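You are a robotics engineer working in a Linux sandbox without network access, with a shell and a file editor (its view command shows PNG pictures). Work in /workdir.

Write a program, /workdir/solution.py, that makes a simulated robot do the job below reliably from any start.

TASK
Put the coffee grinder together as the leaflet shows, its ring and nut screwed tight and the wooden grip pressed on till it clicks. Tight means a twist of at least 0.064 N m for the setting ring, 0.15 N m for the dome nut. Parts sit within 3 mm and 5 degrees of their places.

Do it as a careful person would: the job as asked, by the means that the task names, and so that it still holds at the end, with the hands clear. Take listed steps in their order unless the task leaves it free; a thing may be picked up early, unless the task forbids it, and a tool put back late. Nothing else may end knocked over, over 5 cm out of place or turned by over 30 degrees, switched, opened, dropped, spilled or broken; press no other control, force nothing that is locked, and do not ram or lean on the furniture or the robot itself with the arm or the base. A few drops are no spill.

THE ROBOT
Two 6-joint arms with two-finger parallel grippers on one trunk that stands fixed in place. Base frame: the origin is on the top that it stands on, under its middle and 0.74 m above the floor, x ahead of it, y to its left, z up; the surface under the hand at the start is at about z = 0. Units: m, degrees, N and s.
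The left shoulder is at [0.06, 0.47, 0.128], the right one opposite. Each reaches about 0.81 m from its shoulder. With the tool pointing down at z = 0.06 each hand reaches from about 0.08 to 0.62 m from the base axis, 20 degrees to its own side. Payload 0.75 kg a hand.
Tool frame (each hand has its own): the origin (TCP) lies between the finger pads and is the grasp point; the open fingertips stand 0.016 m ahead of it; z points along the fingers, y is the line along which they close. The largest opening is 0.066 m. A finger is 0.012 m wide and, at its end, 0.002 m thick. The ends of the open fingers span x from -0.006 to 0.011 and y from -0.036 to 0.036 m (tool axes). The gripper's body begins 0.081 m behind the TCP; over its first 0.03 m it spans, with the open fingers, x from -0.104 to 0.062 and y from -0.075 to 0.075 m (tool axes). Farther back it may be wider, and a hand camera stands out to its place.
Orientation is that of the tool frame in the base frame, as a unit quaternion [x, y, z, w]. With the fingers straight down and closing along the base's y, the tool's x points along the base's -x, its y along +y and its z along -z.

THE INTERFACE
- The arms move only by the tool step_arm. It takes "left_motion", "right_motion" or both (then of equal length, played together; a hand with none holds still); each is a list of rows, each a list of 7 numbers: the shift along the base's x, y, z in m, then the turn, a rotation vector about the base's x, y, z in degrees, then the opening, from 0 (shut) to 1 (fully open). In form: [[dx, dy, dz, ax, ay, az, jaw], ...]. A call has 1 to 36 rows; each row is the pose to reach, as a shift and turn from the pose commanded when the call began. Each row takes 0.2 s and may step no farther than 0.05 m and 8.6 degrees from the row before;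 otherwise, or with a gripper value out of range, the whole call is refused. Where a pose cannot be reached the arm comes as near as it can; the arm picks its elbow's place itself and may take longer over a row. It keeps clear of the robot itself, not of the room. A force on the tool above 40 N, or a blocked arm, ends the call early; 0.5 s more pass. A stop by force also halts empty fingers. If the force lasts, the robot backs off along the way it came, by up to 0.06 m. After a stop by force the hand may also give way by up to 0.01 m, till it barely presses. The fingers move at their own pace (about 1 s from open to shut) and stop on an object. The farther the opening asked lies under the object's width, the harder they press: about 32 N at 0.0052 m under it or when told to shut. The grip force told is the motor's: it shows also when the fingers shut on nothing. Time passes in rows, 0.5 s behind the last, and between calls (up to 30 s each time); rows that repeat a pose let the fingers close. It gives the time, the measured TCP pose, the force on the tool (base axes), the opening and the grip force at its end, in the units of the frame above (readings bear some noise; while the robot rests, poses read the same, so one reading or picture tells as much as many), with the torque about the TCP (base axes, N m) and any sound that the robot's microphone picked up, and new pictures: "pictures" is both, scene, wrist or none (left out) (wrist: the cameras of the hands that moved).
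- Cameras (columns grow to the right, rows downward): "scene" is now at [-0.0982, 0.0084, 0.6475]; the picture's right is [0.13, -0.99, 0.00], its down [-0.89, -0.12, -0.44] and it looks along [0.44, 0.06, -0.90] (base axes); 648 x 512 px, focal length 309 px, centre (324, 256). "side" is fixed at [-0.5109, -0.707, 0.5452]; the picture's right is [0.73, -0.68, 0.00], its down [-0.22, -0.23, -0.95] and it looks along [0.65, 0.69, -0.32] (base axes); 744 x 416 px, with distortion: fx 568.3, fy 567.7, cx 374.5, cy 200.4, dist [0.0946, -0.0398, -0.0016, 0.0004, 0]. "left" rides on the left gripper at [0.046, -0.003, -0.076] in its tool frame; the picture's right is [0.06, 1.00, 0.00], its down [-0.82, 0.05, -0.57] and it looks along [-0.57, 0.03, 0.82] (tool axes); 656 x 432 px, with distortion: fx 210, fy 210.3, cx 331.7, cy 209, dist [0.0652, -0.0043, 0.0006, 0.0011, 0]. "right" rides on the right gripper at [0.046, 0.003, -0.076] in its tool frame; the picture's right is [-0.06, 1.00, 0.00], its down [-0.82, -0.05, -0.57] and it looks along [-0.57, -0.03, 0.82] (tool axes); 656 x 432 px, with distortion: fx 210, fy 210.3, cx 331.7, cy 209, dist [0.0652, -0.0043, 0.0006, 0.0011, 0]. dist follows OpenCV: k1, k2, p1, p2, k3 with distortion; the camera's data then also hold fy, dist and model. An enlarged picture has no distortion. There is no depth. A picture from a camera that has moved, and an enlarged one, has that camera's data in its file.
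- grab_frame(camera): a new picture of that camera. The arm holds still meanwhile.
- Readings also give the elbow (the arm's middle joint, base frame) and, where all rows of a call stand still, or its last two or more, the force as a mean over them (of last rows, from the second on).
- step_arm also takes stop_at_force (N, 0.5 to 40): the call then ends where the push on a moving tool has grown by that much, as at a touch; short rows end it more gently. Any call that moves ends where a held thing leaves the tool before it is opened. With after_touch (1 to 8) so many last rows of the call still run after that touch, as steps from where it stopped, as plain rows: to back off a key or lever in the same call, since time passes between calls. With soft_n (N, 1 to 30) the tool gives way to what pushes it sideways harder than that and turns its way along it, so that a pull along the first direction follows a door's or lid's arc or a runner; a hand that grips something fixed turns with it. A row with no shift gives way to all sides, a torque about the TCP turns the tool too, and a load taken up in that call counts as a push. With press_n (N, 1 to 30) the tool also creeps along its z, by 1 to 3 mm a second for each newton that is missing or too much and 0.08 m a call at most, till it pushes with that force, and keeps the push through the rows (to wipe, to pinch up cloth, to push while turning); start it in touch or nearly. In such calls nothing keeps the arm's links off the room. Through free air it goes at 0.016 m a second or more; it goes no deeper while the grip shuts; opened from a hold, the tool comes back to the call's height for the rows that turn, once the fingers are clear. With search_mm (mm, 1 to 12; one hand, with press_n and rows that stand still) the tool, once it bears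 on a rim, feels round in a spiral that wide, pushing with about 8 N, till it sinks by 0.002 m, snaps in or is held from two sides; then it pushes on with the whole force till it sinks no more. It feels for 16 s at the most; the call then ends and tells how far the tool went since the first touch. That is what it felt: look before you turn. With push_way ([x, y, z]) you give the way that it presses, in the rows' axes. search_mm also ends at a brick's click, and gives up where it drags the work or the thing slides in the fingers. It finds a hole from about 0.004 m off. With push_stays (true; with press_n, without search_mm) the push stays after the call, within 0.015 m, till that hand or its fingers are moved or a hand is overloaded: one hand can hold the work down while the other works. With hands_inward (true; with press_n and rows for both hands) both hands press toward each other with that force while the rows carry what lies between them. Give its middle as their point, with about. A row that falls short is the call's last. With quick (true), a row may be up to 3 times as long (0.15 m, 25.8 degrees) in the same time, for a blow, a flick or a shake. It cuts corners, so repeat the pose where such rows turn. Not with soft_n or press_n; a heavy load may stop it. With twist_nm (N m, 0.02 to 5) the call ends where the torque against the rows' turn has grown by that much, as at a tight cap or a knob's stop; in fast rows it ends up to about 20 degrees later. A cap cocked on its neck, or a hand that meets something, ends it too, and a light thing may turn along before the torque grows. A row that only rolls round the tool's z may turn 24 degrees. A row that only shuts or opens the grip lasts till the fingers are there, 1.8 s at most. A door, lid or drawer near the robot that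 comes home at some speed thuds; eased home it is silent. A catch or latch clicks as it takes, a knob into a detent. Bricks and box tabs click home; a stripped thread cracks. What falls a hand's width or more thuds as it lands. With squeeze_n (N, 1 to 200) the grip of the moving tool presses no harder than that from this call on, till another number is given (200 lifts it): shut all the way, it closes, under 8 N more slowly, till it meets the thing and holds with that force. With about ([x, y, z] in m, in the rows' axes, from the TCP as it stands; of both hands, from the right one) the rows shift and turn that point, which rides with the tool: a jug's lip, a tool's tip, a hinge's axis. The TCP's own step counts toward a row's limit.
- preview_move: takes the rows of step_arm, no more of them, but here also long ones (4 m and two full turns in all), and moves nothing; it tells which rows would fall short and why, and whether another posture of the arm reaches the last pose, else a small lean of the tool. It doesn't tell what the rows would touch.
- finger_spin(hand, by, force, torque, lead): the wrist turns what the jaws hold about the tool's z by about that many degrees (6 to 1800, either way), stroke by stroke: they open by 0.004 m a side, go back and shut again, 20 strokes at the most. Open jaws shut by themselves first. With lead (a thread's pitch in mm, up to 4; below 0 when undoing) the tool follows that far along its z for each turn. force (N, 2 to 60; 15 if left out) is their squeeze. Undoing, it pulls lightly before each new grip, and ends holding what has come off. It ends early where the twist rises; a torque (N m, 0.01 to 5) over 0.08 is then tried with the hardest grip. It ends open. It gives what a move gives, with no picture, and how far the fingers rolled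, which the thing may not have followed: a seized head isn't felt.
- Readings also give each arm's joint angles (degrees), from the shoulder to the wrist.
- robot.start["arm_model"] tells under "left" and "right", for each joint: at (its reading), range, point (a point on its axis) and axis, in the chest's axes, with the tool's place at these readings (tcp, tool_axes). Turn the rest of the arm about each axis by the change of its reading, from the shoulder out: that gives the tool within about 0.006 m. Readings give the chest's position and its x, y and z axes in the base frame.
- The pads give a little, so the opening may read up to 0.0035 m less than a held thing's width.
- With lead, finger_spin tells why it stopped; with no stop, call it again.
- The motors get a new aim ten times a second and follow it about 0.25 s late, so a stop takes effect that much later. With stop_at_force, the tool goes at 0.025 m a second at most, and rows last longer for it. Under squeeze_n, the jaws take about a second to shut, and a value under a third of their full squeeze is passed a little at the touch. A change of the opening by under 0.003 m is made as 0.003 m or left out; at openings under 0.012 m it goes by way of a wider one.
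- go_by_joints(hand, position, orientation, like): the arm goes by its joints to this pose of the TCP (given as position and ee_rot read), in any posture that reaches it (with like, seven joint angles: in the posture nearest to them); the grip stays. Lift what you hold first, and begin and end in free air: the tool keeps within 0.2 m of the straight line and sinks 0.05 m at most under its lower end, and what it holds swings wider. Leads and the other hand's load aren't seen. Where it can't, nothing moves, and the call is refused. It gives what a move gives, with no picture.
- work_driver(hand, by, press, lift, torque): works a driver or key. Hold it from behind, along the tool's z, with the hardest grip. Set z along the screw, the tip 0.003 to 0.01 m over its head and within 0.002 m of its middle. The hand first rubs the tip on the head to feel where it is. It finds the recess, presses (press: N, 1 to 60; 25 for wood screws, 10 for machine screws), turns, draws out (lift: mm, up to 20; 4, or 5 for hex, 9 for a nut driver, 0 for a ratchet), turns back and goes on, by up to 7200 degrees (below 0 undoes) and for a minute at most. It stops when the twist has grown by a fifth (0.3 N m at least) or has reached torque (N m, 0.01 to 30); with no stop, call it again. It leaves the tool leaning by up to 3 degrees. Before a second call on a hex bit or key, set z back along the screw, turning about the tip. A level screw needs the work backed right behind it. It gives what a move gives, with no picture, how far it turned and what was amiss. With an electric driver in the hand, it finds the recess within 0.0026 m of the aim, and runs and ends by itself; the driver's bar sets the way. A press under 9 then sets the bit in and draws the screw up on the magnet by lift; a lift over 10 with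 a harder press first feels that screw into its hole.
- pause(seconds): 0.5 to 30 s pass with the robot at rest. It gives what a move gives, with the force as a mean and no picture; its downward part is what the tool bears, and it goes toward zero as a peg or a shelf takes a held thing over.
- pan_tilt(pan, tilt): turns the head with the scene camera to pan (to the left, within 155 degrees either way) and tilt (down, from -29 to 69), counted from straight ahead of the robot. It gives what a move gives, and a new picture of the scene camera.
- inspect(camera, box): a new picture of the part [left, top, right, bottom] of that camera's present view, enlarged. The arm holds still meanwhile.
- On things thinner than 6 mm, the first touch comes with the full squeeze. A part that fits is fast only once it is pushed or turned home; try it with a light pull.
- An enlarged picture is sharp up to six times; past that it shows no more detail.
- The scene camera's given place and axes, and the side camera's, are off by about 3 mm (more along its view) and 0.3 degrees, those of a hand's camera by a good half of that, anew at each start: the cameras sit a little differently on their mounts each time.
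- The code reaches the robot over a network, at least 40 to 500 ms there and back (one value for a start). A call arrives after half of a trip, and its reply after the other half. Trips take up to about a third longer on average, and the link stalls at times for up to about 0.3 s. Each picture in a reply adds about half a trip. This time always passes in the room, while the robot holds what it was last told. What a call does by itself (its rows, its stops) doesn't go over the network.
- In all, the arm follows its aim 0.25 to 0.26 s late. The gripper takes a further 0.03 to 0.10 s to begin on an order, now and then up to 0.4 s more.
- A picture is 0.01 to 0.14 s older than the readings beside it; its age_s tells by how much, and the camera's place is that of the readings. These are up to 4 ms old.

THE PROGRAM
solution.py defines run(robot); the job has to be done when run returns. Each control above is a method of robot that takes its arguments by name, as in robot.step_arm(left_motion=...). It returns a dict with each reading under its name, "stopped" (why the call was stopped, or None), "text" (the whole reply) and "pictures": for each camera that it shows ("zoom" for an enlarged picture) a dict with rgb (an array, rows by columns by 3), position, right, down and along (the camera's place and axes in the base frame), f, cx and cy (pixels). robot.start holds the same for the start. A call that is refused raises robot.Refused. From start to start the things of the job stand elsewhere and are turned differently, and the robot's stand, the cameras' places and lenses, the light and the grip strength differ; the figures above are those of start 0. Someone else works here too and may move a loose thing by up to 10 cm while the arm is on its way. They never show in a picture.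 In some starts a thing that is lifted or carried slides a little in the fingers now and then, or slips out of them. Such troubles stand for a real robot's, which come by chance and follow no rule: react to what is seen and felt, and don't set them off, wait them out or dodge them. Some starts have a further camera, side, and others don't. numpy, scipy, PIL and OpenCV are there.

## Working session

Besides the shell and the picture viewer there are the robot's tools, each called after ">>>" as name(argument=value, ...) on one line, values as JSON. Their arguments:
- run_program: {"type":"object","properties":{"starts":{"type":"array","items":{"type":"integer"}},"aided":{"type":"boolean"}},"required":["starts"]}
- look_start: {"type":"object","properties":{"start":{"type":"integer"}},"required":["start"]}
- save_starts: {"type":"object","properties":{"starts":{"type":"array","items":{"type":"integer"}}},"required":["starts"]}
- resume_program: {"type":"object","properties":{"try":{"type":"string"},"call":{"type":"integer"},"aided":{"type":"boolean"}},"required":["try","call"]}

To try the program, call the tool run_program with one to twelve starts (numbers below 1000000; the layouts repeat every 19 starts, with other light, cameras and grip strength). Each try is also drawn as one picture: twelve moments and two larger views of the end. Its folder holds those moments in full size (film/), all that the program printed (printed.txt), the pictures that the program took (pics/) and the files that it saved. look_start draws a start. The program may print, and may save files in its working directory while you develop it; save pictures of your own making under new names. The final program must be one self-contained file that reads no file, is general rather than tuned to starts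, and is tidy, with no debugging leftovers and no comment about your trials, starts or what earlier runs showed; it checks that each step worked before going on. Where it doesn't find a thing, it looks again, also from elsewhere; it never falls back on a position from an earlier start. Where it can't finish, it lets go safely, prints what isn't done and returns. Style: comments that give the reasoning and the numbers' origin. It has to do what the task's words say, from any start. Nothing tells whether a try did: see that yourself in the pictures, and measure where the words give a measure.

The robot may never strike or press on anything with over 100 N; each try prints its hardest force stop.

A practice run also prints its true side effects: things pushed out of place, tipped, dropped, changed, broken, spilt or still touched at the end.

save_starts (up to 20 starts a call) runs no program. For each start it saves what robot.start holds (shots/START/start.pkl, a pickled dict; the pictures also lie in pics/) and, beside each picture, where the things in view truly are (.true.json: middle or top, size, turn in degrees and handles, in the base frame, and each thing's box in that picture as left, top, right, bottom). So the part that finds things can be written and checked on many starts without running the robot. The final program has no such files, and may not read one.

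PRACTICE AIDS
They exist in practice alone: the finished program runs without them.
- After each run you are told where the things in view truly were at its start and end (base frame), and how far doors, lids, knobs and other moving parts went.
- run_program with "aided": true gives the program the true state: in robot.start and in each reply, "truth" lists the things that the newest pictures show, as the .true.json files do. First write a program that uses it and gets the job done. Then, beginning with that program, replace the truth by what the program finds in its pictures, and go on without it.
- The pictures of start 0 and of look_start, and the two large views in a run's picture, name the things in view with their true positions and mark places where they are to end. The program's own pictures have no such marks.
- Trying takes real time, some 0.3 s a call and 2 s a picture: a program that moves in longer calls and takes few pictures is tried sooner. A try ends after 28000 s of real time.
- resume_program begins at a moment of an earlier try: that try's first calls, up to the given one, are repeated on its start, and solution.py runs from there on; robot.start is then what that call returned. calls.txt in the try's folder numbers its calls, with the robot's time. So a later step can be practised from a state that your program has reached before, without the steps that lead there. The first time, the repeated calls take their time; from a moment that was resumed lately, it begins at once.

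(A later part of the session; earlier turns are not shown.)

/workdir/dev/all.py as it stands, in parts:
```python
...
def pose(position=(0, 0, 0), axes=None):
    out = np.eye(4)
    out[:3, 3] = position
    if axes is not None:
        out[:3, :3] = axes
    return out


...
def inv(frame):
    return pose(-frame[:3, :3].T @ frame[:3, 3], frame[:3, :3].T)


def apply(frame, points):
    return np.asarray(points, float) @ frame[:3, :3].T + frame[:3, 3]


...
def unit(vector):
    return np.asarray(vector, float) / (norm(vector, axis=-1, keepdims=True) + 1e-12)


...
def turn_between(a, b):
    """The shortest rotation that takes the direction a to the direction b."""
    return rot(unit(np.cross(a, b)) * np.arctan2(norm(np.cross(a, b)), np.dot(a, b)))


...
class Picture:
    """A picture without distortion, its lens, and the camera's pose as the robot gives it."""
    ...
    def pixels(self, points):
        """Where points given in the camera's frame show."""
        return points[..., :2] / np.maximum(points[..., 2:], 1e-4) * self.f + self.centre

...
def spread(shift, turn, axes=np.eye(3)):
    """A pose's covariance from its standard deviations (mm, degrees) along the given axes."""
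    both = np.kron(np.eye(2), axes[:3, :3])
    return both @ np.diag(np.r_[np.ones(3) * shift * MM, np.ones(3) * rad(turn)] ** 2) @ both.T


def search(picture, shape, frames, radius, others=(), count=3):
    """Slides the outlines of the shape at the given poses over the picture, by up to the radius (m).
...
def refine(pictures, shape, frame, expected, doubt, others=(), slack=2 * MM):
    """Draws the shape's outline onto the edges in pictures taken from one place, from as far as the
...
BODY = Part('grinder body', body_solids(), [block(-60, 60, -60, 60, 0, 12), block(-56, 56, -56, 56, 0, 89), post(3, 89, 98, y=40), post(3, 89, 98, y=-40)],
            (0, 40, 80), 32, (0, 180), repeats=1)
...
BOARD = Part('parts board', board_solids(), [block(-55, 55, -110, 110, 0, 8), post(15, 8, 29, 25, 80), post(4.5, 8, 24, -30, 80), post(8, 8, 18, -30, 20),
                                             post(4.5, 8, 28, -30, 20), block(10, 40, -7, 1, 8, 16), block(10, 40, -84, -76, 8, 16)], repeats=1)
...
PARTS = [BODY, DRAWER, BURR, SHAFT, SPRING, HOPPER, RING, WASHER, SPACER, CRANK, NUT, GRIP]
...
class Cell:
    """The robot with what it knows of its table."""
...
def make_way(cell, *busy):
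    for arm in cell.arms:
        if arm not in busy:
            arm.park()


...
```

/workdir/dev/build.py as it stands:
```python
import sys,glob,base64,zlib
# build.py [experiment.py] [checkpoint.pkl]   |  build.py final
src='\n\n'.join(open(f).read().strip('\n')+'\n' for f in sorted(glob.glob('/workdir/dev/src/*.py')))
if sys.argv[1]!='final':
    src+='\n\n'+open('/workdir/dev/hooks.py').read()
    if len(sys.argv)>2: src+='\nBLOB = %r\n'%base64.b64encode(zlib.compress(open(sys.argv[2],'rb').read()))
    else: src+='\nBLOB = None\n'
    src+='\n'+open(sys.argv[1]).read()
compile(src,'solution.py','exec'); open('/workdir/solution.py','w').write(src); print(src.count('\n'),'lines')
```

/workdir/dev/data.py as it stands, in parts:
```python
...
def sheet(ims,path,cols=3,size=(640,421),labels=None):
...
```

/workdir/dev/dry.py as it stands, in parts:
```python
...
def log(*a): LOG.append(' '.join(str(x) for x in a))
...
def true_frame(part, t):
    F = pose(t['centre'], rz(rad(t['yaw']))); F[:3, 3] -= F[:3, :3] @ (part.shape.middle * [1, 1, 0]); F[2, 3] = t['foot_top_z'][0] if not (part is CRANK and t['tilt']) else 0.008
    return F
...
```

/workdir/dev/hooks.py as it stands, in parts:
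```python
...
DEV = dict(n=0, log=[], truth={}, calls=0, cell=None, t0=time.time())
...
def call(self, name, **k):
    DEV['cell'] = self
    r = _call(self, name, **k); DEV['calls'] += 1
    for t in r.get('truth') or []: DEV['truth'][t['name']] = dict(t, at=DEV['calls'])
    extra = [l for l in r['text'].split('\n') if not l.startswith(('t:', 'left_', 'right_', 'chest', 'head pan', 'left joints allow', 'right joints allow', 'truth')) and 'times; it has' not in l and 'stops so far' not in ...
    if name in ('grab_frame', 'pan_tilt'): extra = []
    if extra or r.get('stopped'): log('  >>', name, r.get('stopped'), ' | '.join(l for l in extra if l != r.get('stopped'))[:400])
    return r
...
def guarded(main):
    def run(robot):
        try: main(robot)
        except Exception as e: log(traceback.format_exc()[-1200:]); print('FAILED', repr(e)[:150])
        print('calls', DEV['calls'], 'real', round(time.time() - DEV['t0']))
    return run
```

View /workdir/runs/024_start14/film.png

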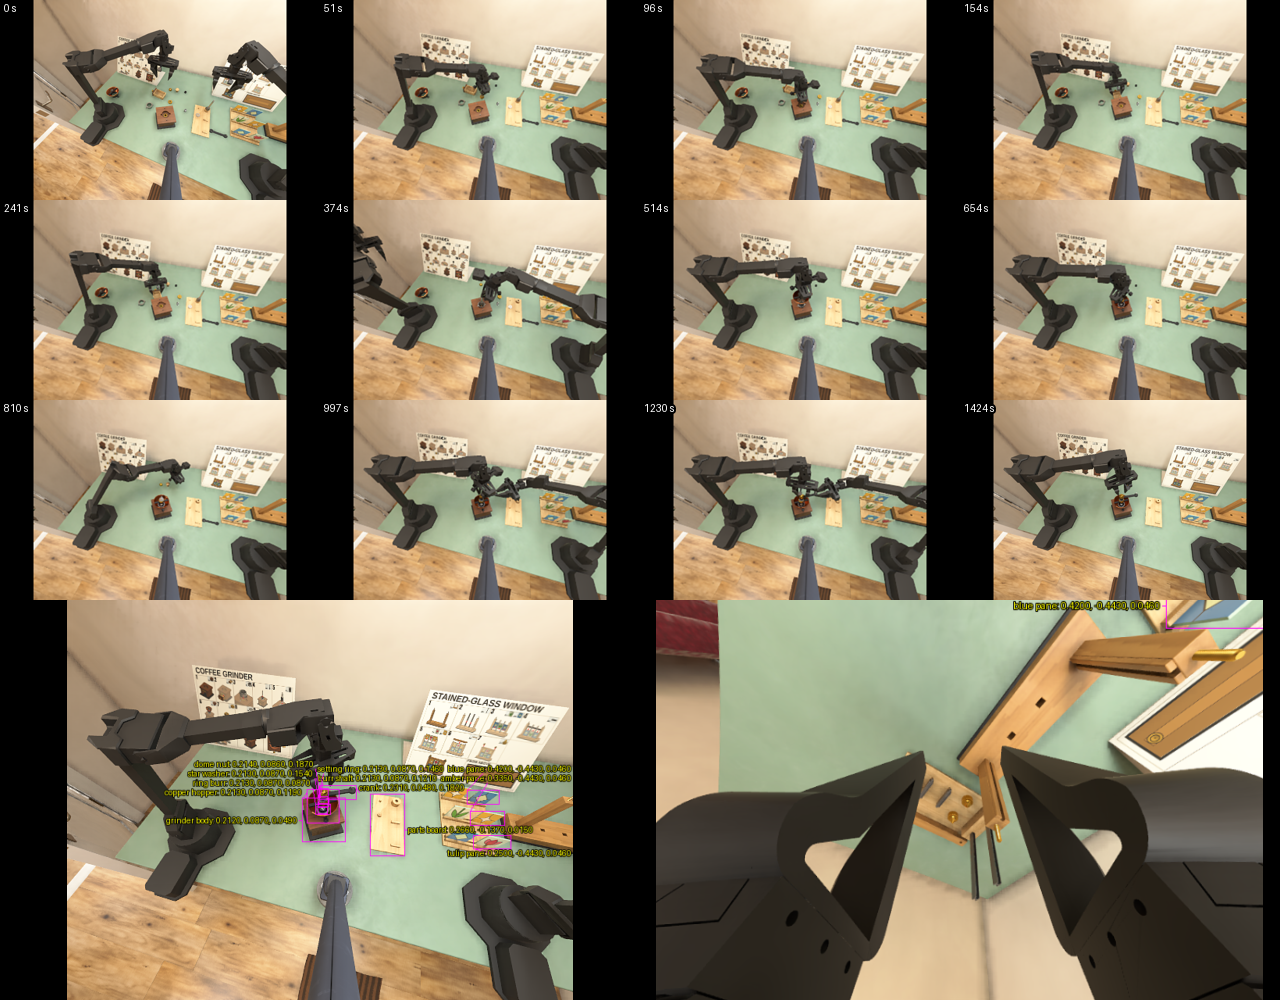

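```bash
cd /workdir/dev; cat data.py | head -40; cat > y3.py <<'E'
def main(robot):
    cell = Cell(robot); DEV['cell'] = cell
    make_way(cell)
    r = cell.call('pan_tilt', pan=14, tilt=58); out = {'base': r['pictures']['scene'], 'readings': {k: v for k, v in r.items() if k not in ('pictures', 'truth')}, 'tiles': []}
    for j in range(4):
        for i in range(4):
            z = cell.call('inspect', camera='scene', box=[162 * i, 128 * j, 162 * i + 162, 128 * j + 128])['pictures']['zoom']
            z['rgb'] = cv2.imencode('.png', z['rgb'])[1].tobytes(); out['tiles'].append(z)
    out['truth'] = DEV['truth']; out['start'] = {k: v for k, v in robot.start.items() if k != 'truth'}
    pickle.dump(out, open('mosaic.pkl', 'wb'))
    print('ok')
run = guarded(main)
E
python3 build.py y3.py; df -h /workdir | tail -1; du -sh /workdir/runs
```

```text
import pickle,glob,numpy as np
from PIL import Image, ImageDraw
def shots(run):
    L=pickle.load(open(f'/workdir/runs/{run}/log.pkl','rb'))
    out=[]; truth={}
    for e in L:
        for t in e['reply'].get('truth',[]) or []: truth[t['name']]=t
    for i,e in enumerate(L):
        for c,p in (e['reply'].get('pictures') or {}).items():
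            out.append(dict(run=run,i=i,tag=e['tag'],cam=e['args'].get('camera',c),kind=c,pic=p,state=e['state'],truth=truth))
    return out
def sheet(ims,path,cols=3,size=(640,421),labels=None):
    rows=(len(ims)+cols-1)//cols
    W=Image.new('RGB',(size[0]*cols,size[1]*rows))
    for i,im in enumerate(ims):
        im=Image.fromarray(im) if isinstance(im,np.ndarray) else im
        k=min(size[0]/im.size[0],size[1]/im.size[1])
        im=im.resize((int(im.size[0]*k),int(im.size[1]*k)),Image.LANCZOS)
        if labels: ImageDraw.Draw(im).text((4,4),str(labels[i]),fill=(255,0,0))
        W.paste(im,((i%cols)*size[0],(i//cols)*size[1]))
    W.save(path)
2015 lines
/dev/vda        252G  2.7G   79G   4% /
1.2G	/workdir/runs
```

>>> run_program(starts=[38,40,43,45,47,48,50,53,54,56], aided=true)

```text
start 38: the program ran to its end; ended at 23 s after 22 calls; force stops 0; side effects: none; picture: runs/027_start38/film.png
truly, at the start (base frame, m): grinder body middle [0.351, 0.108, 0.049], turned -63.0 degrees; grounds drawer middle [0.215, 0.287, 0.02], turned 30.0 degrees; ring burr middle [0.082, 0.331, 0.012], turned -63.0 degrees; burr shaft middle [0.332, -0.161, 0.075], turned -104.0 degrees; spring middle [0.458, -0.105, 0.012], turned 55.0 degrees; copper hopper middle [0.408, 0.33, 0.03], turned -23.0 degrees; star washer middle [0.287, -0.093, 0.02], turned -104.0 degrees; spacer middle [0.526, 0.054, 0.007], turned -111.0 degrees; crank middle [0.15, -0.034, 0.013], turned -118.0 degrees; setting ring middle [0.411, 0.229, 0.007], turned 106.0 degrees; dome nut middle [0.22, 0.182, 0.01], turned 87.0 degrees; wooden grip middle [0.179, 0.1, 0.018], turned 140.0 degrees; parts board middle [0.26, -0.118, 0.015], turned -104.0 degrees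; grinder leaflet middle [0.593, 0.327, 0.133], turned -88.0 degrees; leaf pane middle [0.335, -0.407, 0.046], turned -90.0 degrees; amber pane middle [0.42, -0.407, 0.046], turned -90.0 degrees
truly, at the end (base frame, m): grinder body middle [0.351, 0.108, 0.049], turned -63.0 degrees; grounds drawer middle [0.215, 0.287, 0.02], turned 30.0 degrees; ring burr middle [0.082, 0.331, 0.012], turned -63.0 degrees; burr shaft middle [0.332, -0.161, 0.075], turned -104.0 degrees; spring middle [0.458, -0.105, 0.012], turned 55.0 degrees; copper hopper middle [0.408, 0.33, 0.03], turned -23.0 degrees; star washer middle [0.287, -0.093, 0.02], turned -104.0 degrees; spacer middle [0.526, 0.054, 0.007], turned -111.0 degrees; crank middle [0.15, -0.034, 0.013], turned -118.0 degrees; setting ring middle [0.411, 0.229, 0.007], turned 106.0 degrees; dome nut middle [0.22, 0.182, 0.01], turned 87.0 degrees; wooden grip middle [0.179, 0.1, 0.018], turned 140.0 degrees; tulip pane middle [0.25, -0.493, 0.046], turned -90.0 degrees; amber pane middle [0.335, -0.493, 0.046], turned -90.0 degrees; blue pane middle [0.42, -0.493, 0.046], turned -90.0 degrees; blue pane middle [0.25, -0.407, 0.046], turned -90.0 degrees
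ok
calls 22 real 31

start 40: the program ran to its end; ended at 21 s after 22 calls; force stops 0; side effects: none; picture: runs/027_start40/film.png
truly, at the start (base frame, m): grinder body middle [0.285, 0.039, 0.049], turned -51.0 degrees; grounds drawer middle [0.173, 0.339, 0.02], turned 84.0 degrees; ring burr middle [0.135, 0.228, 0.012], turned -114.0 degrees; burr shaft middle [0.34, -0.168, 0.075], turned -92.0 degrees; spring middle [0.117, -0.134, 0.012], turned 17.0 degrees; copper hopper middle [0.317, 0.341, 0.03], turned -46.0 degrees; star washer middle [0.283, -0.111, 0.02], turned -92.0 degrees; spacer middle [0.402, 0.051, 0.007], turned -140.0 degrees; crank middle [0.464, -0.191, 0.013], turned 113.0 degrees; setting ring middle [0.055, -0.103, 0.007], turned -17.0 degrees; dome nut middle [0.352, -0.26, 0.01], turned 24.0 degrees; wooden grip middle [0.134, -0.015, 0.018], turned 153.0 degrees; amber pane middle [0.37, -0.457, 0.046], turned -90.0 degrees; blue pane middle [0.37, -0.543, 0.046], turned -90.0 degrees; window leaflet middle [0.559, -0.49, 0.133], turned -90.0 degrees; leaf pane middle [0.285, -0.457, 0.046], turned -90.0 degrees
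truly, at the end (base frame, m): grinder body middle [0.285, 0.039, 0.049], turned -51.0 degrees; grounds drawer middle [0.173, 0.339, 0.02], turned 84.0 degrees; ring burr middle [0.135, 0.228, 0.012], turned -114.0 degrees; burr shaft middle [0.34, -0.168, 0.075], turned -92.0 degrees; spring middle [0.117, -0.134, 0.012], turned 17.0 degrees; copper hopper middle [0.317, 0.341, 0.03], turned -46.0 degrees; star washer middle [0.283, -0.111, 0.02], turned -92.0 degrees; spacer middle [0.402, 0.051, 0.007], turned -140.0 degrees; crank middle [0.464, -0.191, 0.013], turned 113.0 degrees; setting ring middle [0.055, -0.103, 0.007], turned -17.0 degrees; dome nut middle [0.352, -0.26, 0.01], turned 24.0 degrees; wooden grip middle [0.134, -0.015, 0.018], turned 153.0 degrees; tulip pane middle [0.2, -0.543, 0.046], turned -90.0 degrees; amber pane middle [0.285, -0.543, 0.046], turned -90.0 degrees; blue pane middle [0.37, -0.543, 0.046], turned -90.0 degrees; blue pane middle [0.2, -0.457, 0.046], turned -90.0 degrees
ok
calls 22 real 32

start 43: the program ran to its end; ended at 28 s after 22 calls; force stops 0; side effects: none; picture: runs/027_start43/film.png
truly, at the start (base frame, m): grinder body middle [0.315, 0.027, 0.049], turned -7.0 degrees; grounds drawer middle [0.255, 0.175, 0.02], turned -109.0 degrees; ring burr middle [0.202, 0.527, 0.012], turned 38.0 degrees; burr shaft middle [0.359, -0.153, 0.075], turned -84.0 degrees; spring middle [0.175, -0.125, 0.02], turned -174.0 degrees; copper hopper middle [0.326, 0.373, 0.03], turned -89.0 degrees; star washer middle [0.293, -0.105, 0.02], turned -84.0 degrees; spacer middle [0.127, -0.091, 0.007], turned -171.0 degrees; crank middle [0.452, -0.084, 0.013], turned 146.0 degrees; setting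 ring middle [0.481, 0.003, 0.007], turned 91.0 degrees; dome nut middle [0.148, 0.205, 0.01], turned -3.0 degrees; wooden grip middle [0.063, 0.095, 0.018], turned -81.0 degrees; parts board middle [0.277, -0.137, 0.015], turned -84.0 degrees; grinder leaflet middle [0.528, 0.249, 0.133], turned -92.0 degrees; leaf pane middle [0.285, -0.407, 0.046], turned -90.0 degrees; amber pane middle [0.37, -0.407, 0.046], turned -90.0 degrees
truly, at the end (base frame, m): grinder body middle [0.315, 0.027, 0.049], turned -7.0 degrees; grounds drawer middle [0.255, 0.175, 0.02], turned -109.0 degrees; ring burr middle [0.202, 0.527, 0.012], turned 38.0 degrees; burr shaft middle [0.359, -0.153, 0.075], turned -84.0 degrees; spring middle [0.175, -0.125, 0.02], turned -174.0 degrees; copper hopper middle [0.326, 0.373, 0.03], turned -89.0 degrees; star washer middle [0.293, -0.105, 0.02], turned -84.0 degrees; spacer middle [0.127, -0.091, 0.007], turned -171.0 degrees; crank middle [0.452, -0.084, 0.013], turned 146.0 degrees; setting ring middle [0.481, 0.003, 0.007], turned 91.0 degrees; dome nut middle [0.148, 0.205, 0.01], turned -3.0 degrees; wooden grip middle [0.063, 0.095, 0.018], turned -81.0 degrees; tulip pane middle [0.2, -0.493, 0.046], turned -90.0 degrees; amber pane middle [0.285, -0.493, 0.046], turned -90.0 degrees; blue pane middle [0.37, -0.493, 0.046], turned -90.0 degrees; blue pane middle [0.2, -0.407, 0.046], turned -90.0 degrees
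ok
calls 22 real 37

start 45: the program ran to its end; ended at 25 s after 22 calls; force stops 0; side effects: none; picture: runs/027_start45/film.png
truly, at the start (base frame, m): grinder body middle [0.264, 0.134, 0.049], turned -19.0 degrees; grounds drawer middle [0.191, 0.281, 0.02], turned -105.0 degrees; ring burr middle [0.223, 0.455, 0.012], turned -177.0 degrees; burr shaft middle [0.496, -0.16, 0.075], turned -127.0 degrees; spring middle [0.283, 0.017, 0.012], turned 116.0 degrees; copper hopper middle [0.422, 0.289, 0.03], turned -32.0 degrees; star washer middle [0.481, -0.08, 0.02], turned -127.0 degrees; spacer middle [0.384, 0.068, 0.007], turned 165.0 degrees; crank middle [0.391, -0.117, 0.021], turned 66.0 degrees; setting ring middle [0.392, 0.186, 0.007], turned -143.0 degrees; dome nut middle [0.087, 0.062, 0.01], turned 144.0 degrees; wooden grip middle [0.402, -0.311, 0.018], turned -150.0 degrees; parts board middle [0.447, -0.092, 0.015], turned -127.0 degrees; grinder leaflet middle [0.609, 0.34, 0.133], turned -90.0 degrees; leaf pane middle [0.335, -0.407, 0.046], turned -90.0 degrees; amber pane middle [0.42, -0.407, 0.046], turned -90.0 degrees
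truly, at the end (base frame, m): grinder body middle [0.264, 0.134, 0.049], turned -19.0 degrees; grounds drawer middle [0.191, 0.281, 0.02], turned -105.0 degrees; ring burr middle [0.223, 0.455, 0.012], turned -177.0 degrees; burr shaft middle [0.496, -0.16, 0.075], turned -127.0 degrees; spring middle [0.283, 0.017, 0.012], turned 116.0 degrees; copper hopper middle [0.422, 0.289, 0.03], turned -32.0 degrees; star washer middle [0.481, -0.08, 0.02], turned -127.0 degrees; spacer middle [0.384, 0.068, 0.007], turned 165.0 degrees; crank middle [0.391, -0.117, 0.021], turned 66.0 degrees; setting ring middle [0.392, 0.186, 0.007], turned -143.0 degrees; dome nut middle [0.087, 0.062, 0.01], turned 144.0 degrees; wooden grip middle [0.402, -0.311, 0.018], turned -150.0 degrees; tulip pane middle [0.25, -0.493, 0.046], turned -90.0 degrees; amber pane middle [0.335, -0.493, 0.046], turned -90.0 degrees; blue pane middle [0.42, -0.493, 0.046], turned -90.0 degrees; blue pane middle [0.25, -0.407, 0.046], turned -90.0 degrees
ok
calls 22 real 33

start 47: the program ran to its end; ended at 17 s after 22 calls; force stops 0; side effects: none; picture: runs/027_start47/film.png
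truly, at the start (base frame, m): grinder body middle [0.319, 0.083, 0.049], turned -84.0 degrees; grounds drawer middle [0.235, 0.255, 0.02], turned 89.0 degrees; ring burr middle [0.157, 0.339, 0.012], turned 128.0 degrees; burr shaft middle [0.429, -0.164, 0.075], turned -85.0 degrees; spring middle [0.423, -0.014, 0.012], turned 125.0 degrees; copper hopper middle [0.425, 0.223, 0.03], turned -98.0 degrees; star washer middle [0.365, -0.114, 0.02], turned -85.0 degrees; spacer middle [0.376, -0.278, 0.007], turned -4.0 degrees; crank middle [0.186, -0.018, 0.013], turned -172.0 degrees; setting ring middle [0.503, 0.007, 0.007], turned 44.0 degrees; dome nut middle [0.333, -0.284, 0.01], turned -7.0 degrees; wooden grip middle [0.28, -0.026, 0.018], turned 52.0 degrees; parts board middle [0.348, -0.145, 0.015], turned -85.0 degrees; leaf pane middle [0.335, -0.407, 0.046], turned -90.0 degrees; blue pane middle [0.25, -0.407, 0.046], turned -90.0 degrees; amber pane middle [0.42, -0.407, 0.046], turned -90.0 degrees
truly, at the end (base frame, m): grinder body middle [0.319, 0.083, 0.049], turned -84.0 degrees; grounds drawer middle [0.235, 0.255, 0.02], turned 89.0 degrees; ring burr middle [0.157, 0.339, 0.012], turned 128.0 degrees; burr shaft middle [0.429, -0.164, 0.075], turned -85.0 degrees; spring middle [0.423, -0.014, 0.012], turned 125.0 degrees; copper hopper middle [0.425, 0.223, 0.03], turned -98.0 degrees; star washer middle [0.365, -0.114, 0.02], turned -85.0 degrees; spacer middle [0.376, -0.278, 0.007], turned -4.0 degrees; crank middle [0.186, -0.018, 0.013], turned -172.0 degrees; setting ring middle [0.503, 0.007, 0.007], turned 44.0 degrees; dome nut middle [0.333, -0.284, 0.01], turned -7.0 degrees; wooden grip middle [0.28, -0.026, 0.018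], turned 52.0 degrees; tulip pane middle [0.25, -0.493, 0.046], turned -90.0 degrees; amber pane middle [0.335, -0.493, 0.046], turned -90.0 degrees; blue pane middle [0.42, -0.493, 0.046], turned -90.0 degrees; blue pane middle [0.25, -0.407, 0.046], turned -90.0 degrees
ok
calls 22 real 34

start 48: the program ran to its end; ended at 11 s after 21 calls; force stops 0; side effects: none; picture: runs/027_start48/film.png
truly, at the start (base frame, m): grinder body middle [0.145, 0.236, 0.049], turned 68.0 degrees; grounds drawer middle [0.412, 0.136, 0.02], turned 128.0 degrees; ring burr middle [0.319, 0.561, 0.012], turned 0.0 degrees; burr shaft middle [0.394, -0.078, 0.075], turned -89.0 degrees; spring middle [0.373, 0.281, 0.012], turned -115.0 degrees; copper hopper middle [0.389, 0.404, 0.03], turned 145.0 degrees; star washer middle [0.333, -0.024, 0.02], turned -89.0 degrees; spacer middle [0.418, 0.035, 0.007], turned -163.0 degrees; crank middle [0.274, 0.075, 0.013], turned 118.0 degrees; setting ring middle [0.312, 0.253, 0.007], turned 175.0 degrees; dome nut middle [0.181, 0.11, 0.01], turned 19.0 degrees; wooden grip middle [0.267, -0.186, 0.018], turned -35.0 degrees; amber pane middle [0.335, -0.393, 0.046], turned -90.0 degrees; tulip pane middle [0.25, -0.393, 0.046], turned -90.0 degrees; grinder leaflet middle [0.609, 0.44, 0.133], turned -90.0 degrees; blue pane middle [0.42, -0.393, 0.046], turned -90.0 degrees
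truly, at the end (base frame, m): grinder body middle [0.145, 0.236, 0.049], turned 68.0 degrees; grounds drawer middle [0.412, 0.136, 0.02], turned 128.0 degrees; ring burr middle [0.319, 0.561, 0.012], turned 0.0 degrees; burr shaft middle [0.394, -0.078, 0.075], turned -89.0 degrees; spring middle [0.373, 0.281, 0.012], turned -115.0 degrees; copper hopper middle [0.389, 0.404, 0.03], turned 145.0 degrees; star washer middle [0.333, -0.024, 0.02], turned -89.0 degrees; spacer middle [0.418, 0.035, 0.007], turned -163.0 degrees; crank middle [0.274, 0.075, 0.013], turned 118.0 degrees; setting ring middle [0.312, 0.253, 0.007], turned 175.0 degrees; dome nut middle [0.181, 0.11, 0.01], turned 19.0 degrees; wooden grip middle [0.267, -0.186, 0.018], turned -35.0 degrees; tulip pane middle [0.25, -0.393, 0.046], turned -90.0 degrees; amber pane middle [0.335, -0.393, 0.046], turned -90.0 degrees; blue pane middle [0.42, -0.393, 0.046], turned -90.0 degrees; blue pane middle [0.25, -0.307, 0.046], turned -90.0 degrees
ok
calls 21 real 25

start 50: the program ran to its end; ended at 19 s after 23 calls; force stops 0; side effects: none; picture: runs/027_start50/film.png
truly, at the start (base frame, m): grinder body middle [0.201, 0.162, 0.049], turned -178.0 degrees; grounds drawer middle [0.259, 0.314, 0.02], turned -78.0 degrees; ring burr middle [0.122, 0.301, 0.012], turned 161.0 degrees; burr shaft middle [0.39, -0.246, 0.075], turned -112.0 degrees; spring middle [0.465, 0.072, 0.012], turned -82.0 degrees; copper hopper middle [0.275, 0.48, 0.03], turned 152.0 degrees; star washer middle [0.355, -0.172, 0.02], turned -112.0 degrees; spacer middle [0.347, 0.178, 0.007], turned 36.0 degrees; crank middle [0.228, -0.183, 0.029], turned 159.0 degrees; setting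 ring middle [0.528, 0.098, 0.007], turned -164.0 degrees; dome nut middle [0.3, 0.03, 0.01], turned 135.0 degrees; wooden grip middle [0.424, 0.299, 0.018], turned 5.0 degrees; parts board middle [0.325, -0.193, 0.015], turned -112.0 degrees; leaf pane middle [0.335, -0.407, 0.046], turned -90.0 degrees; blue pane middle [0.25, -0.407, 0.046], turned -90.0 degrees; amber pane middle [0.42, -0.407, 0.046], turned -90.0 degrees
truly, at the end (base frame, m): grinder body middle [0.201, 0.162, 0.049], turned -178.0 degrees; grounds drawer middle [0.259, 0.314, 0.02], turned -78.0 degrees; ring burr middle [0.122, 0.301, 0.012], turned 161.0 degrees; burr shaft middle [0.39, -0.246, 0.075], turned -112.0 degrees; spring middle [0.465, 0.072, 0.012], turned -82.0 degrees; copper hopper middle [0.275, 0.48, 0.03], turned 152.0 degrees; star washer middle [0.355, -0.172, 0.02], turned -112.0 degrees; spacer middle [0.347, 0.178, 0.007], turned 36.0 degrees; crank middle [0.228, -0.183, 0.029], turned 159.0 degrees; setting ring middle [0.528, 0.098, 0.007], turned -164.0 degrees; dome nut middle [0.3, 0.03, 0.01], turned 135.0 degrees; wooden grip middle [0.424, 0.299, 0.018], turned 5.0 degrees; tulip pane middle [0.25, -0.493, 0.046], turned -90.0 degrees; amber pane middle [0.335, -0.493, 0.046], turned -90.0 degrees; blue pane middle [0.42, -0.493, 0.046], turned -90.0 degrees; blue pane middle [0.25, -0.407, 0.046], turned -90.0 degrees
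ok
calls 23 real 33

start 53: the program ran to its end; ended at 17 s after 22 calls; force stops 0; side effects: none; picture: runs/027_start53/film.png
truly, at the start (base frame, m): grinder body middle [0.195, 0.21, 0.049], turned 178.0 degrees; grounds drawer middle [0.342, 0.472, 0.02], turned -93.0 degrees; ring burr middle [0.196, 0.342, 0.012], turned -95.0 degrees; burr shaft middle [0.294, -0.197, 0.075], turned -111.0 degrees; spring middle [0.157, 0.073, 0.012], turned 178.0 degrees; copper hopper middle [0.336, 0.251, 0.03], turned 118.0 degrees; star washer middle [0.257, -0.125, 0.02], turned -111.0 degrees; spacer middle [0.42, 0.081, 0.007], turned 174.0 degrees; crank middle [0.132, -0.065, 0.02], turned 144.0 degrees; setting ring middle [0.233, 0.096, 0.007], turned -78.0 degrees; dome nut middle [0.222, -0.007, 0.01], turned -102.0 degrees; wooden grip middle [0.339, 0.023, 0.018], turned 32.0 degrees; parts board middle [0.228, -0.146, 0.015], turned -111.0 degrees; amber pane middle [0.37, -0.357, 0.046], turned -90.0 degrees; grinder leaflet middle [0.536, 0.345, 0.133], turned -91.0 degrees; leaf pane middle [0.285, -0.357, 0.046], turned -90.0 degrees
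truly, at the end (base frame, m): grinder body middle [0.195, 0.21, 0.049], turned 178.0 degrees; grounds drawer middle [0.342, 0.472, 0.02], turned -93.0 degrees; ring burr middle [0.196, 0.342, 0.012], turned -95.0 degrees; burr shaft middle [0.294, -0.197, 0.075], turned -111.0 degrees; spring middle [0.157, 0.073, 0.012], turned 178.0 degrees; copper hopper middle [0.336, 0.251, 0.03], turned 118.0 degrees; star washer middle [0.257, -0.125, 0.02], turned -111.0 degrees; spacer middle [0.42, 0.081, 0.007], turned 174.0 degrees; crank middle [0.132, -0.065, 0.02], turned 144.0 degrees; setting ring middle [0.233, 0.096, 0.007], turned -78.0 degrees; dome nut middle [0.222, -0.007, 0.01], turned -102.0 degrees; wooden grip middle [0.339, 0.023, 0.018], turned 32.0 degrees; amber pane middle [0.285, -0.443, 0.046], turned -90.0 degrees; tulip pane middle [0.2, -0.443, 0.046], turned -90.0 degrees; blue pane middle [0.37, -0.443, 0.046], turned -90.0 degrees; pane rack middle [0.285, -0.4, 0.01], turned -90.0 degrees
ok
calls 22 real 33

start 54: the program ran to its end; ended at 17 s after 23 calls; force stops 0; side effects: none; picture: runs/027_start54/film.png
truly, at the start (base frame, m): grinder body middle [0.201, -0.012, 0.049], turned 126.0 degrees; grounds drawer middle [0.361, 0.254, 0.02], turned -6.0 degrees; ring burr middle [0.144, 0.231, 0.012], turned 45.0 degrees; burr shaft middle [0.511, -0.099, 0.075], turned -62.0 degrees; spring middle [0.353, -0.353, 0.012], turned 171.0 degrees; copper hopper middle [0.403, 0.083, 0.03], turned 58.0 degrees; star washer middle [0.433, -0.079, 0.02], turned -62.0 degrees; spacer middle [0.424, -0.326, 0.007], turned 47.0 degrees; crank middle [0.332, -0.229, 0.017], turned 88.0 degrees; setting ring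 middle [0.239, 0.181, 0.007], turned 14.0 degrees; dome nut middle [0.477, -0.278, 0.01], turned 26.0 degrees; wooden grip middle [0.192, -0.266, 0.018], turned -45.0 degrees; parts board middle [0.429, -0.115, 0.015], turned -62.0 degrees; grinder leaflet middle [0.596, 0.244, 0.133], turned -88.0 degrees
truly, at the end (base frame, m): grinder body middle [0.201, -0.012, 0.049], turned 126.0 degrees; grounds drawer middle [0.361, 0.254, 0.02], turned -6.0 degrees; ring burr middle [0.144, 0.231, 0.012], turned 45.0 degrees; burr shaft middle [0.511, -0.099, 0.075], turned -62.0 degrees; spring middle [0.353, -0.353, 0.012], turned 171.0 degrees; copper hopper middle [0.403, 0.083, 0.03], turned 58.0 degrees; star washer middle [0.433, -0.079, 0.02], turned -62.0 degrees; spacer middle [0.424, -0.326, 0.007], turned 47.0 degrees; crank middle [0.332, -0.229, 0.017], turned 88.0 degrees; setting ring middle [0.239, 0.181, 0.007], turned 14.0 degrees; dome nut middle [0.477, -0.278, 0.01], turned 26.0 degrees; wooden grip middle [0.192, -0.266, 0.018], turned -45.0 degrees; tulip pane middle [0.25, -0.593, 0.046], turned -90.0 degrees; amber pane middle [0.335, -0.593, 0.046], turned -90.0 degrees; blue pane middle [0.25, -0.507, 0.046], turned -90.0 degrees; leaf pane middle [0.335, -0.507, 0.046], turned -90.0 degrees
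truly, parts that move: hall door turns from 0 (shut) to 100 (open) degrees: 69 at the start, 69 to 69 on the way, 69 at the end
ok
calls 23 real 27

start 56: the program ran to its end; ended at 16 s after 23 calls; force stops 0; side effects: none; picture: runs/027_start56/film.png
truly, at the start (base frame, m): grinder body middle [0.314, 0.076, 0.049], turned 34.0 degrees; grounds drawer middle [0.039, 0.228, 0.02], turned 49.0 degrees; ring burr middle [0.305, 0.225, 0.012], turned -68.0 degrees; burr shaft middle [0.338, -0.29, 0.075], turned -119.0 degrees; spring middle [0.401, -0.069, 0.012], turned 59.0 degrees; copper hopper middle [0.34, 0.394, 0.03], turned -168.0 degrees; star washer middle [0.312, -0.212, 0.02], turned -119.0 degrees; spacer middle [0.454, -0.052, 0.007], turned -15.0 degrees; crank middle [0.259, -0.159, 0.021], turned -138.0 degrees; setting ring middle [0.187, 0.231, 0.007], turned -118.0 degrees; dome nut middle [0.121, -0.085, 0.01], turned -70.0 degrees; wooden grip middle [0.158, 0.024, 0.018], turned -140.0 degrees; parts board middle [0.28, -0.229, 0.015], turned -119.0 degrees; grinder leaflet middle [0.547, 0.26, 0.133], turned -90.0 degrees; leaf pane middle [0.285, -0.457, 0.046], turned -90.0 degrees; amber pane middle [0.37, -0.457, 0.046], turned -90.0 degrees
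truly, at the end (base frame, m): grinder body middle [0.314, 0.076, 0.049], turned 34.0 degrees; grounds drawer middle [0.039, 0.228, 0.02], turned 49.0 degrees; ring burr middle [0.305, 0.225, 0.012], turned -68.0 degrees; burr shaft middle [0.338, -0.29, 0.075], turned -119.0 degrees; spring middle [0.401, -0.069, 0.012], turned 59.0 degrees; copper hopper middle [0.34, 0.394, 0.03], turned -168.0 degrees; star washer middle [0.312, -0.212, 0.02], turned -119.0 degrees; spacer middle [0.454, -0.052, 0.007], turned -15.0 degrees; crank middle [0.259, -0.159, 0.021], turned -138.0 degrees; setting ring middle [0.187, 0.231, 0.007], turned -118.0 degrees; dome nut middle [0.121, -0.085, 0.01], turned -70.0 degrees; wooden grip middle [0.158, 0.024, 0.018], turned -140.0 degrees; tulip pane middle [0.2, -0.543, 0.046], turned -90.0 degrees; amber pane middle [0.285, -0.543, 0.046], turned -90.0 degrees; blue pane middle [0.37, -0.543, 0.046], turned -90.0 degrees; blue pane middle [0.2, -0.457, 0.046], turned -90.0 degrees
ok
calls 23 real 24
```

```bash
cd /workdir/dev; cat > mos.py <<'E'
import pickle, numpy as np, cv2, glob
KS = [38, 40, 43, 45, 47, 48, 50, 53, 54, 56]
def load(k):
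    d = pickle.load(open(glob.glob(f'/workdir/runs/*_start{k}/mosaic.pkl')[-1], 'rb'))
    T = [cv2.imdecode(np.frombuffer(t['rgb'], np.uint8), 1) for t in d['tiles']]
    d['big'] = np.vstack([np.hstack(T[4 * j:4 * j + 4]) for j in range(4)])
    return d
if __name__ == '__main__':
    from data import sheet
    d = load(38); print(d['big'].shape, [(t['f'], t['cx'], t['cy']) for t in d['tiles'][:2]], d['base']['f'], d['base']['cx'], d['base']['cy'])
    sheet([load(k)['big'] for k in (38, 43, 48, 50, 54, 56)], '/workdir/pics/a.png', 3, (648, 512), (38, 43, 48, 50, 54, 56))
E
python3 mos.py
```

```text
(2048, 2592, 3) [(1033.3, 1296.0, 1024.0), (1033.3, 648.0, 1024.0)] 258.3 324.0 256.0
```

View /workdir/pics/a.png

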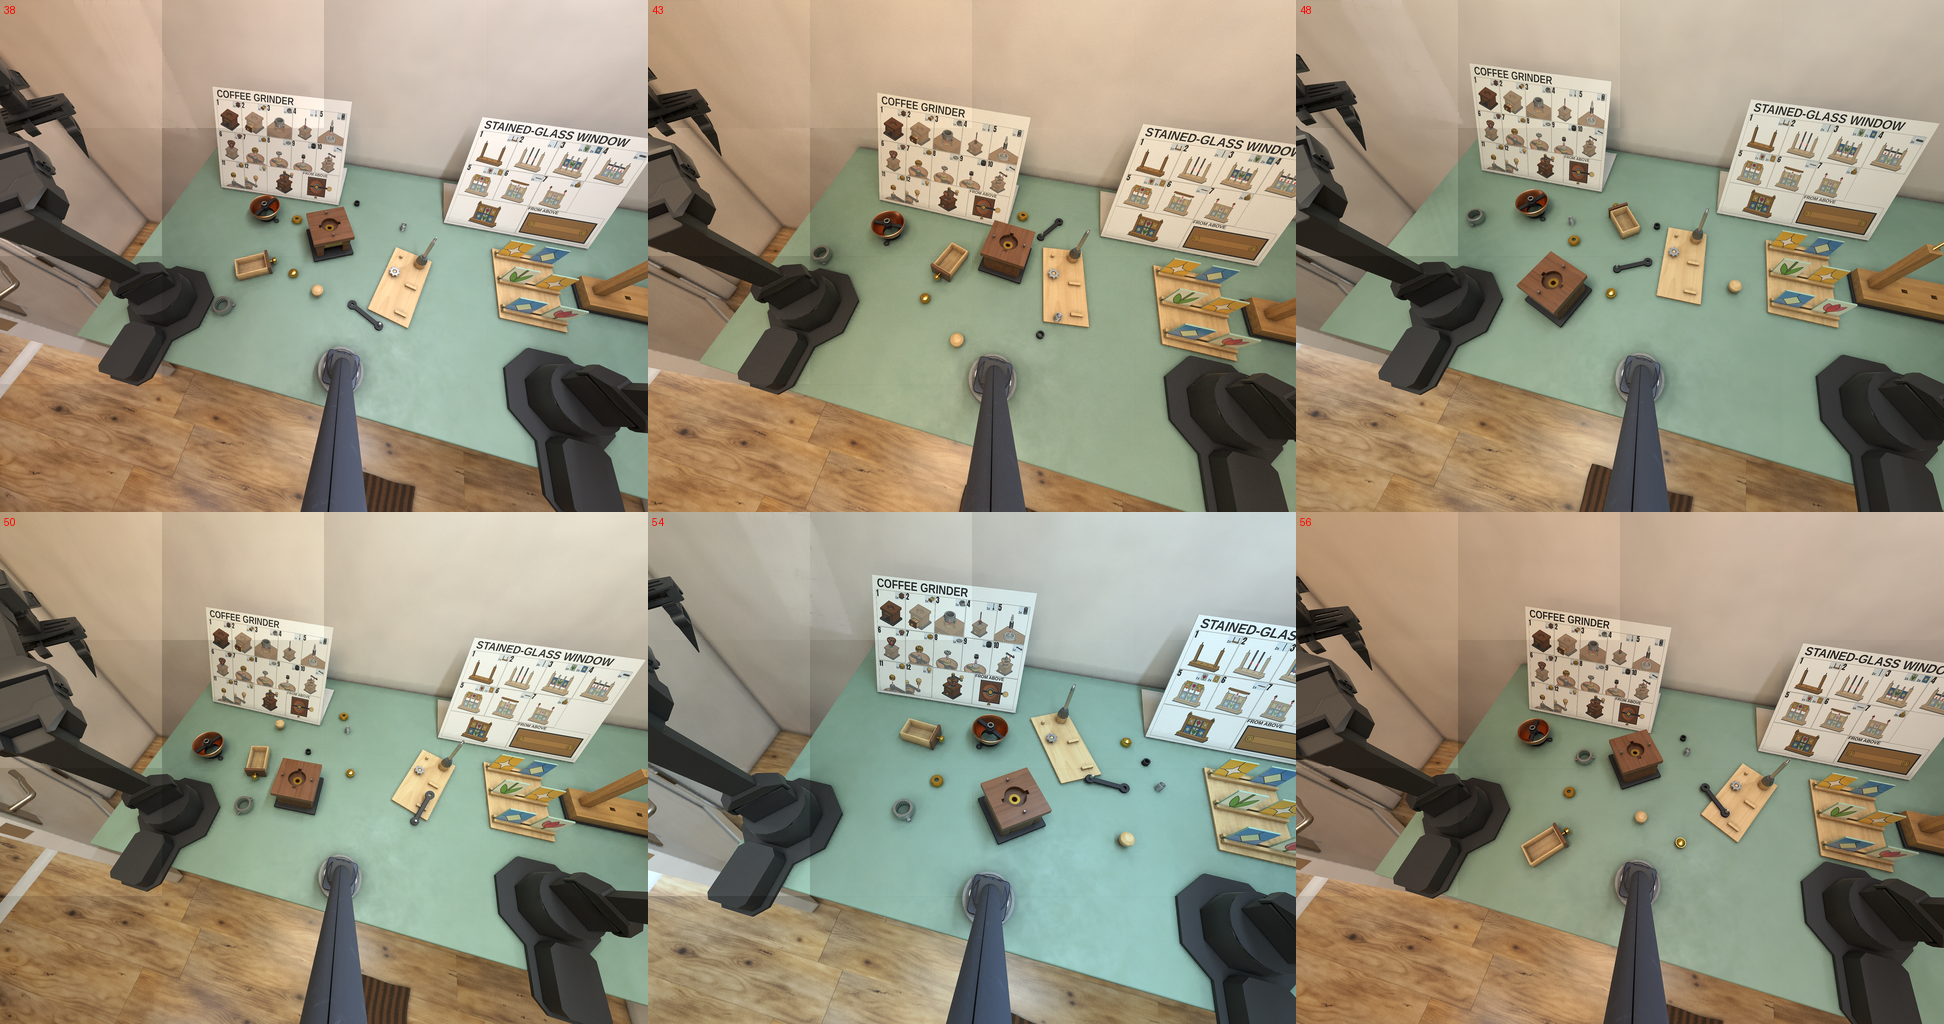

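```bash
cd /workdir/dev; cat > col.py <<'E'
import dry, mos
from dry import *
def table_tone(pic):
    t = np.log(pic.rgb.astype(np.float32) + 8)
    g = np.array([(x, y, 0) for x in np.arange(0.05, 0.45, 0.01) for y in np.arange(-0.25, 0.4, 0.01)])
    px = np.round(pic.pixels(apply(inv(pic.pose), g))).astype(int)
    return t - np.median(t[px[:, 1], px[:, 0]], axis=0)
M = np.array([[1, -1, 0], [0, -1, 1], [1/3, 1/3, 1/3]])
def sil(pic, part, frame):
    px = pic.pixels(apply(inv(pic.pose) @ frame, part.shape.corners))
    m = np.zeros(pic.rgb.shape[:2], np.uint8)
    for tri in px[part.shape.triangles]: cv2.fillConvexPoly(m, np.round(tri * 16).astype(np.int32), 1, shift=4)
    return m
out = {}; tab = []
for k in mos.KS:
    d = mos.load(k); pic = Picture(d['base']); t = table_tone(pic) @ M.T
    g = np.array([(x, y, 0) for x in np.arange(0.0, 0.5, 0.01) for y in np.arange(-0.25, 0.4, 0.01)]); px = np.round(pic.pixels(apply(inv(pic.pose), g))).astype(int)
    tab.append(np.percentile(t[px[:, 1], px[:, 0]], [16, 75], axis=0).ravel())
    for p in PARTS + [BOARD]:
        if p.name not in d['truth']: continue
        m = sil(pic, p, true_frame(p, d['truth'][p.name])); m = cv2.erode(m, np.ones((3, 3))) if cv2.erode(m, np.ones((3, 3))).sum() > 8 else m
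        out.setdefault(p.name, []).append(np.r_[t[m > 0].mean(0), t[m > 0].std(0)])
np.set_printoptions(precision=2)
print(np.mean(tab, 0))
for n, v in out.items(): v = np.array(v); print(f'{n:16s} mean', v[:, :3].mean(0), 'sd over starts', v[:, :3].std(0), 'within', v[:, 3:].mean(0))
E
python3 col.py
```

```text
[-0.02 -0.08 -0.29  0.07  0.03  0.07]
grinder body     mean [ 0.39 -0.13 -0.68] sd over starts [0.03 0.03 0.07] within [0.16 0.15 0.38]
grounds drawer   mean [ 0.32 -0.24 -0.34] sd over starts [0.02 0.02 0.09] within [0.08 0.11 0.29]
ring burr        mean [ 0.06  0.   -0.61] sd over starts [0.02 0.02 0.1 ] within [0.07 0.04 0.33]
burr shaft       mean [ 0.19 -0.07 -0.42] sd over starts [0.03 0.02 0.07] within [0.09 0.11 0.26]
spring           mean [ 0.08  0.08 -0.14] sd over starts [0.05 0.02 0.08] within [0.04 0.04 0.27]
copper hopper    mean [ 0.53 -0.24 -1.15] sd over starts [0.05 0.04 0.12] within [0.32 0.27 0.5 ]
setting ring     mean [ 0.32 -0.49 -0.46] sd over starts [0.09 0.22 0.24] within [0.09 0.25 0.29]
star washer      mean [0.18 0.06 0.09] sd over starts [0.02 0.04 0.09] within [0.03 0.05 0.14]
spacer           mean [ 0.01 -0.02 -1.19] sd over starts [0.15 0.06 0.5 ] within [0.1  0.09 0.64]
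crank            mean [ 0.09  0.08 -0.75] sd over starts [0.07 0.04 0.19] within [0.09 0.07 0.37]
dome nut         mean [ 0.24 -0.53 -0.4 ] sd over starts [0.03 0.15 0.1 ] within [0.11 0.39 0.44]
wooden grip      mean [ 0.24 -0.16  0.01] sd over starts [0.04 0.03 0.09] within [0.05 0.06 0.22]
parts board      mean [ 0.23 -0.12  0.09] sd over starts [0.04 0.02 0.05] within [0.05 0.08 0.25]
```

```bash
cd /workdir/dev; cat > col.py <<'E'
import dry, mos
from dry import *
M = np.array([[1, 0, -1], [-0.5, 1, -0.5], [1/3, 1/3, 1/3]])
def sil(pic, part, frame):
    px = pic.pixels(apply(inv(pic.pose) @ frame, part.shape.corners))
    m = np.zeros(pic.rgb.shape[:2], np.uint8)
    for tri in px[part.shape.triangles]: cv2.fillConvexPoly(m, np.round(tri * 16).astype(np.int32), 1, shift=4)
    return m
out = {}; tab = []; ims = []
for k in mos.KS:
    d = mos.load(k); pic = Picture(d['base'])
    big = Picture({**d['base'], 'rgb': d['big'], 'f': d['base']['f'] * 4, 'cx': d['base']['cx'] * 4, 'cy': d['base']['cy'] * 4})
    B = true_frame(BODY, d['truth'][BODY.name]); e = inv(pic.pose) @ B
    fr = search(big, BODY.shape, [e], 0.015)[0][1]; fr = refine([big], BODY.shape, fr, e, spread(5, 0.3))[0]
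    pic.pose = pic.pose @ pose(axes=turn_between(unit(e[:3, 3]), unit(fr[:3, 3])).T)
    t = np.log(pic.rgb.astype(np.float32) + 8) @ M.T
    g = np.array([(x, y, 0) for x in np.arange(0.0, 0.5, 0.01) for y in np.arange(-0.25, 0.4, 0.01)]); px = np.round(pic.pixels(apply(inv(pic.pose), g))).astype(int)
    s = t[px[:, 1], px[:, 0]]; ref = np.median(s[s[:, 2] > np.median(s[:, 2])], axis=0); t -= ref; tab.append(ref)
    if k in (38, 48, 54, 56): ims.append(np.dstack([(t[..., 1] > -0.06) * 255, (t[..., 1] > -0.08) * 255, ((t[..., 1] > -0.08) & (t[..., 2] > -0.7)) * 255]).astype(np.uint8))
    for p in PARTS + [BOARD]:
        if p.name not in d['truth']: continue
        m = sil(pic, p, true_frame(p, d['truth'][p.name])); m = cv2.erode(m, np.ones((3, 3))) if cv2.erode(m, np.ones((3, 3))).sum() > 8 else m
        out.setdefault(p.name, []).append(np.r_[t[m > 0].mean(0), t[m > 0].std(0)])
np.set_printoptions(precision=2)
print(np.array(tab).T)
for n, v in out.items(): v = np.array(v); print(f'{n:16s} mean', v[:, :3].mean(0), 'sd over starts', v[:, :3].std(0), 'within', v[:, 3:].mean(0))
from data import sheet
sheet(ims, '/workdir/pics/a.png', 2, (648, 512))
E
python3 col.py
```

```text
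[[-0.04  0.04  0.11  0.   -0.1  -0.02 -0.04 -0.03 -0.19  0.04]
 [ 0.11  0.14  0.13  0.11  0.12  0.14  0.14  0.12  0.15  0.12]
 [ 5.23  5.22  5.15  5.36  5.29  5.16  5.25  5.45  5.26  5.16]]
grinder body     mean [ 0.57 -0.13 -0.75] sd over starts [0.05 0.01 0.06] within [0.27 0.06 0.37]
grounds drawer   mean [ 0.61 -0.04 -0.39] sd over starts [0.02 0.   0.07] within [0.14 0.05 0.29]
ring burr        mean [ 0.1  -0.04 -0.67] sd over starts [0.02 0.01 0.09] within [0.07 0.05 0.33]
burr shaft       mean [ 0.28 -0.06 -0.52] sd over starts [0.02 0.01 0.04] within [0.17 0.03 0.24]
spring           mean [ 0.02 -0.08 -0.22] sd over starts [0.04 0.02 0.08] within [0.04 0.03 0.28]
copper hopper    mean [ 0.87 -0.14 -1.24] sd over starts [0.07 0.01 0.09] within [0.55 0.09 0.48]
setting ring     mean [ 0.91  0.1  -0.52] sd over starts [0.3  0.09 0.29] within [0.23 0.09 0.23]
star washer      mean [ 0.1  -0.12  0.09] sd over starts [0.05 0.01 0.11] within [0.04 0.01 0.06]
spacer           mean [ 0.05  0.02 -1.38] sd over starts [0.19 0.06 0.41] within [0.06 0.09 0.56]
crank            mean [ 0.04 -0.08 -0.82] sd over starts [0.08 0.02 0.14] within [0.09 0.04 0.27]
dome nut         mean [ 0.88  0.16 -0.48] sd over starts [0.14 0.07 0.1 ] within [0.44 0.15 0.43]
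wooden grip      mean [ 0.46 -0.03 -0.02] sd over starts [0.05 0.02 0.09] within [0.08 0.02 0.2 ]
parts board      mean [ 0.39 -0.05  0.03] sd over starts [0.06 0.01 0.05] within [0.12 0.03 0.24]
```

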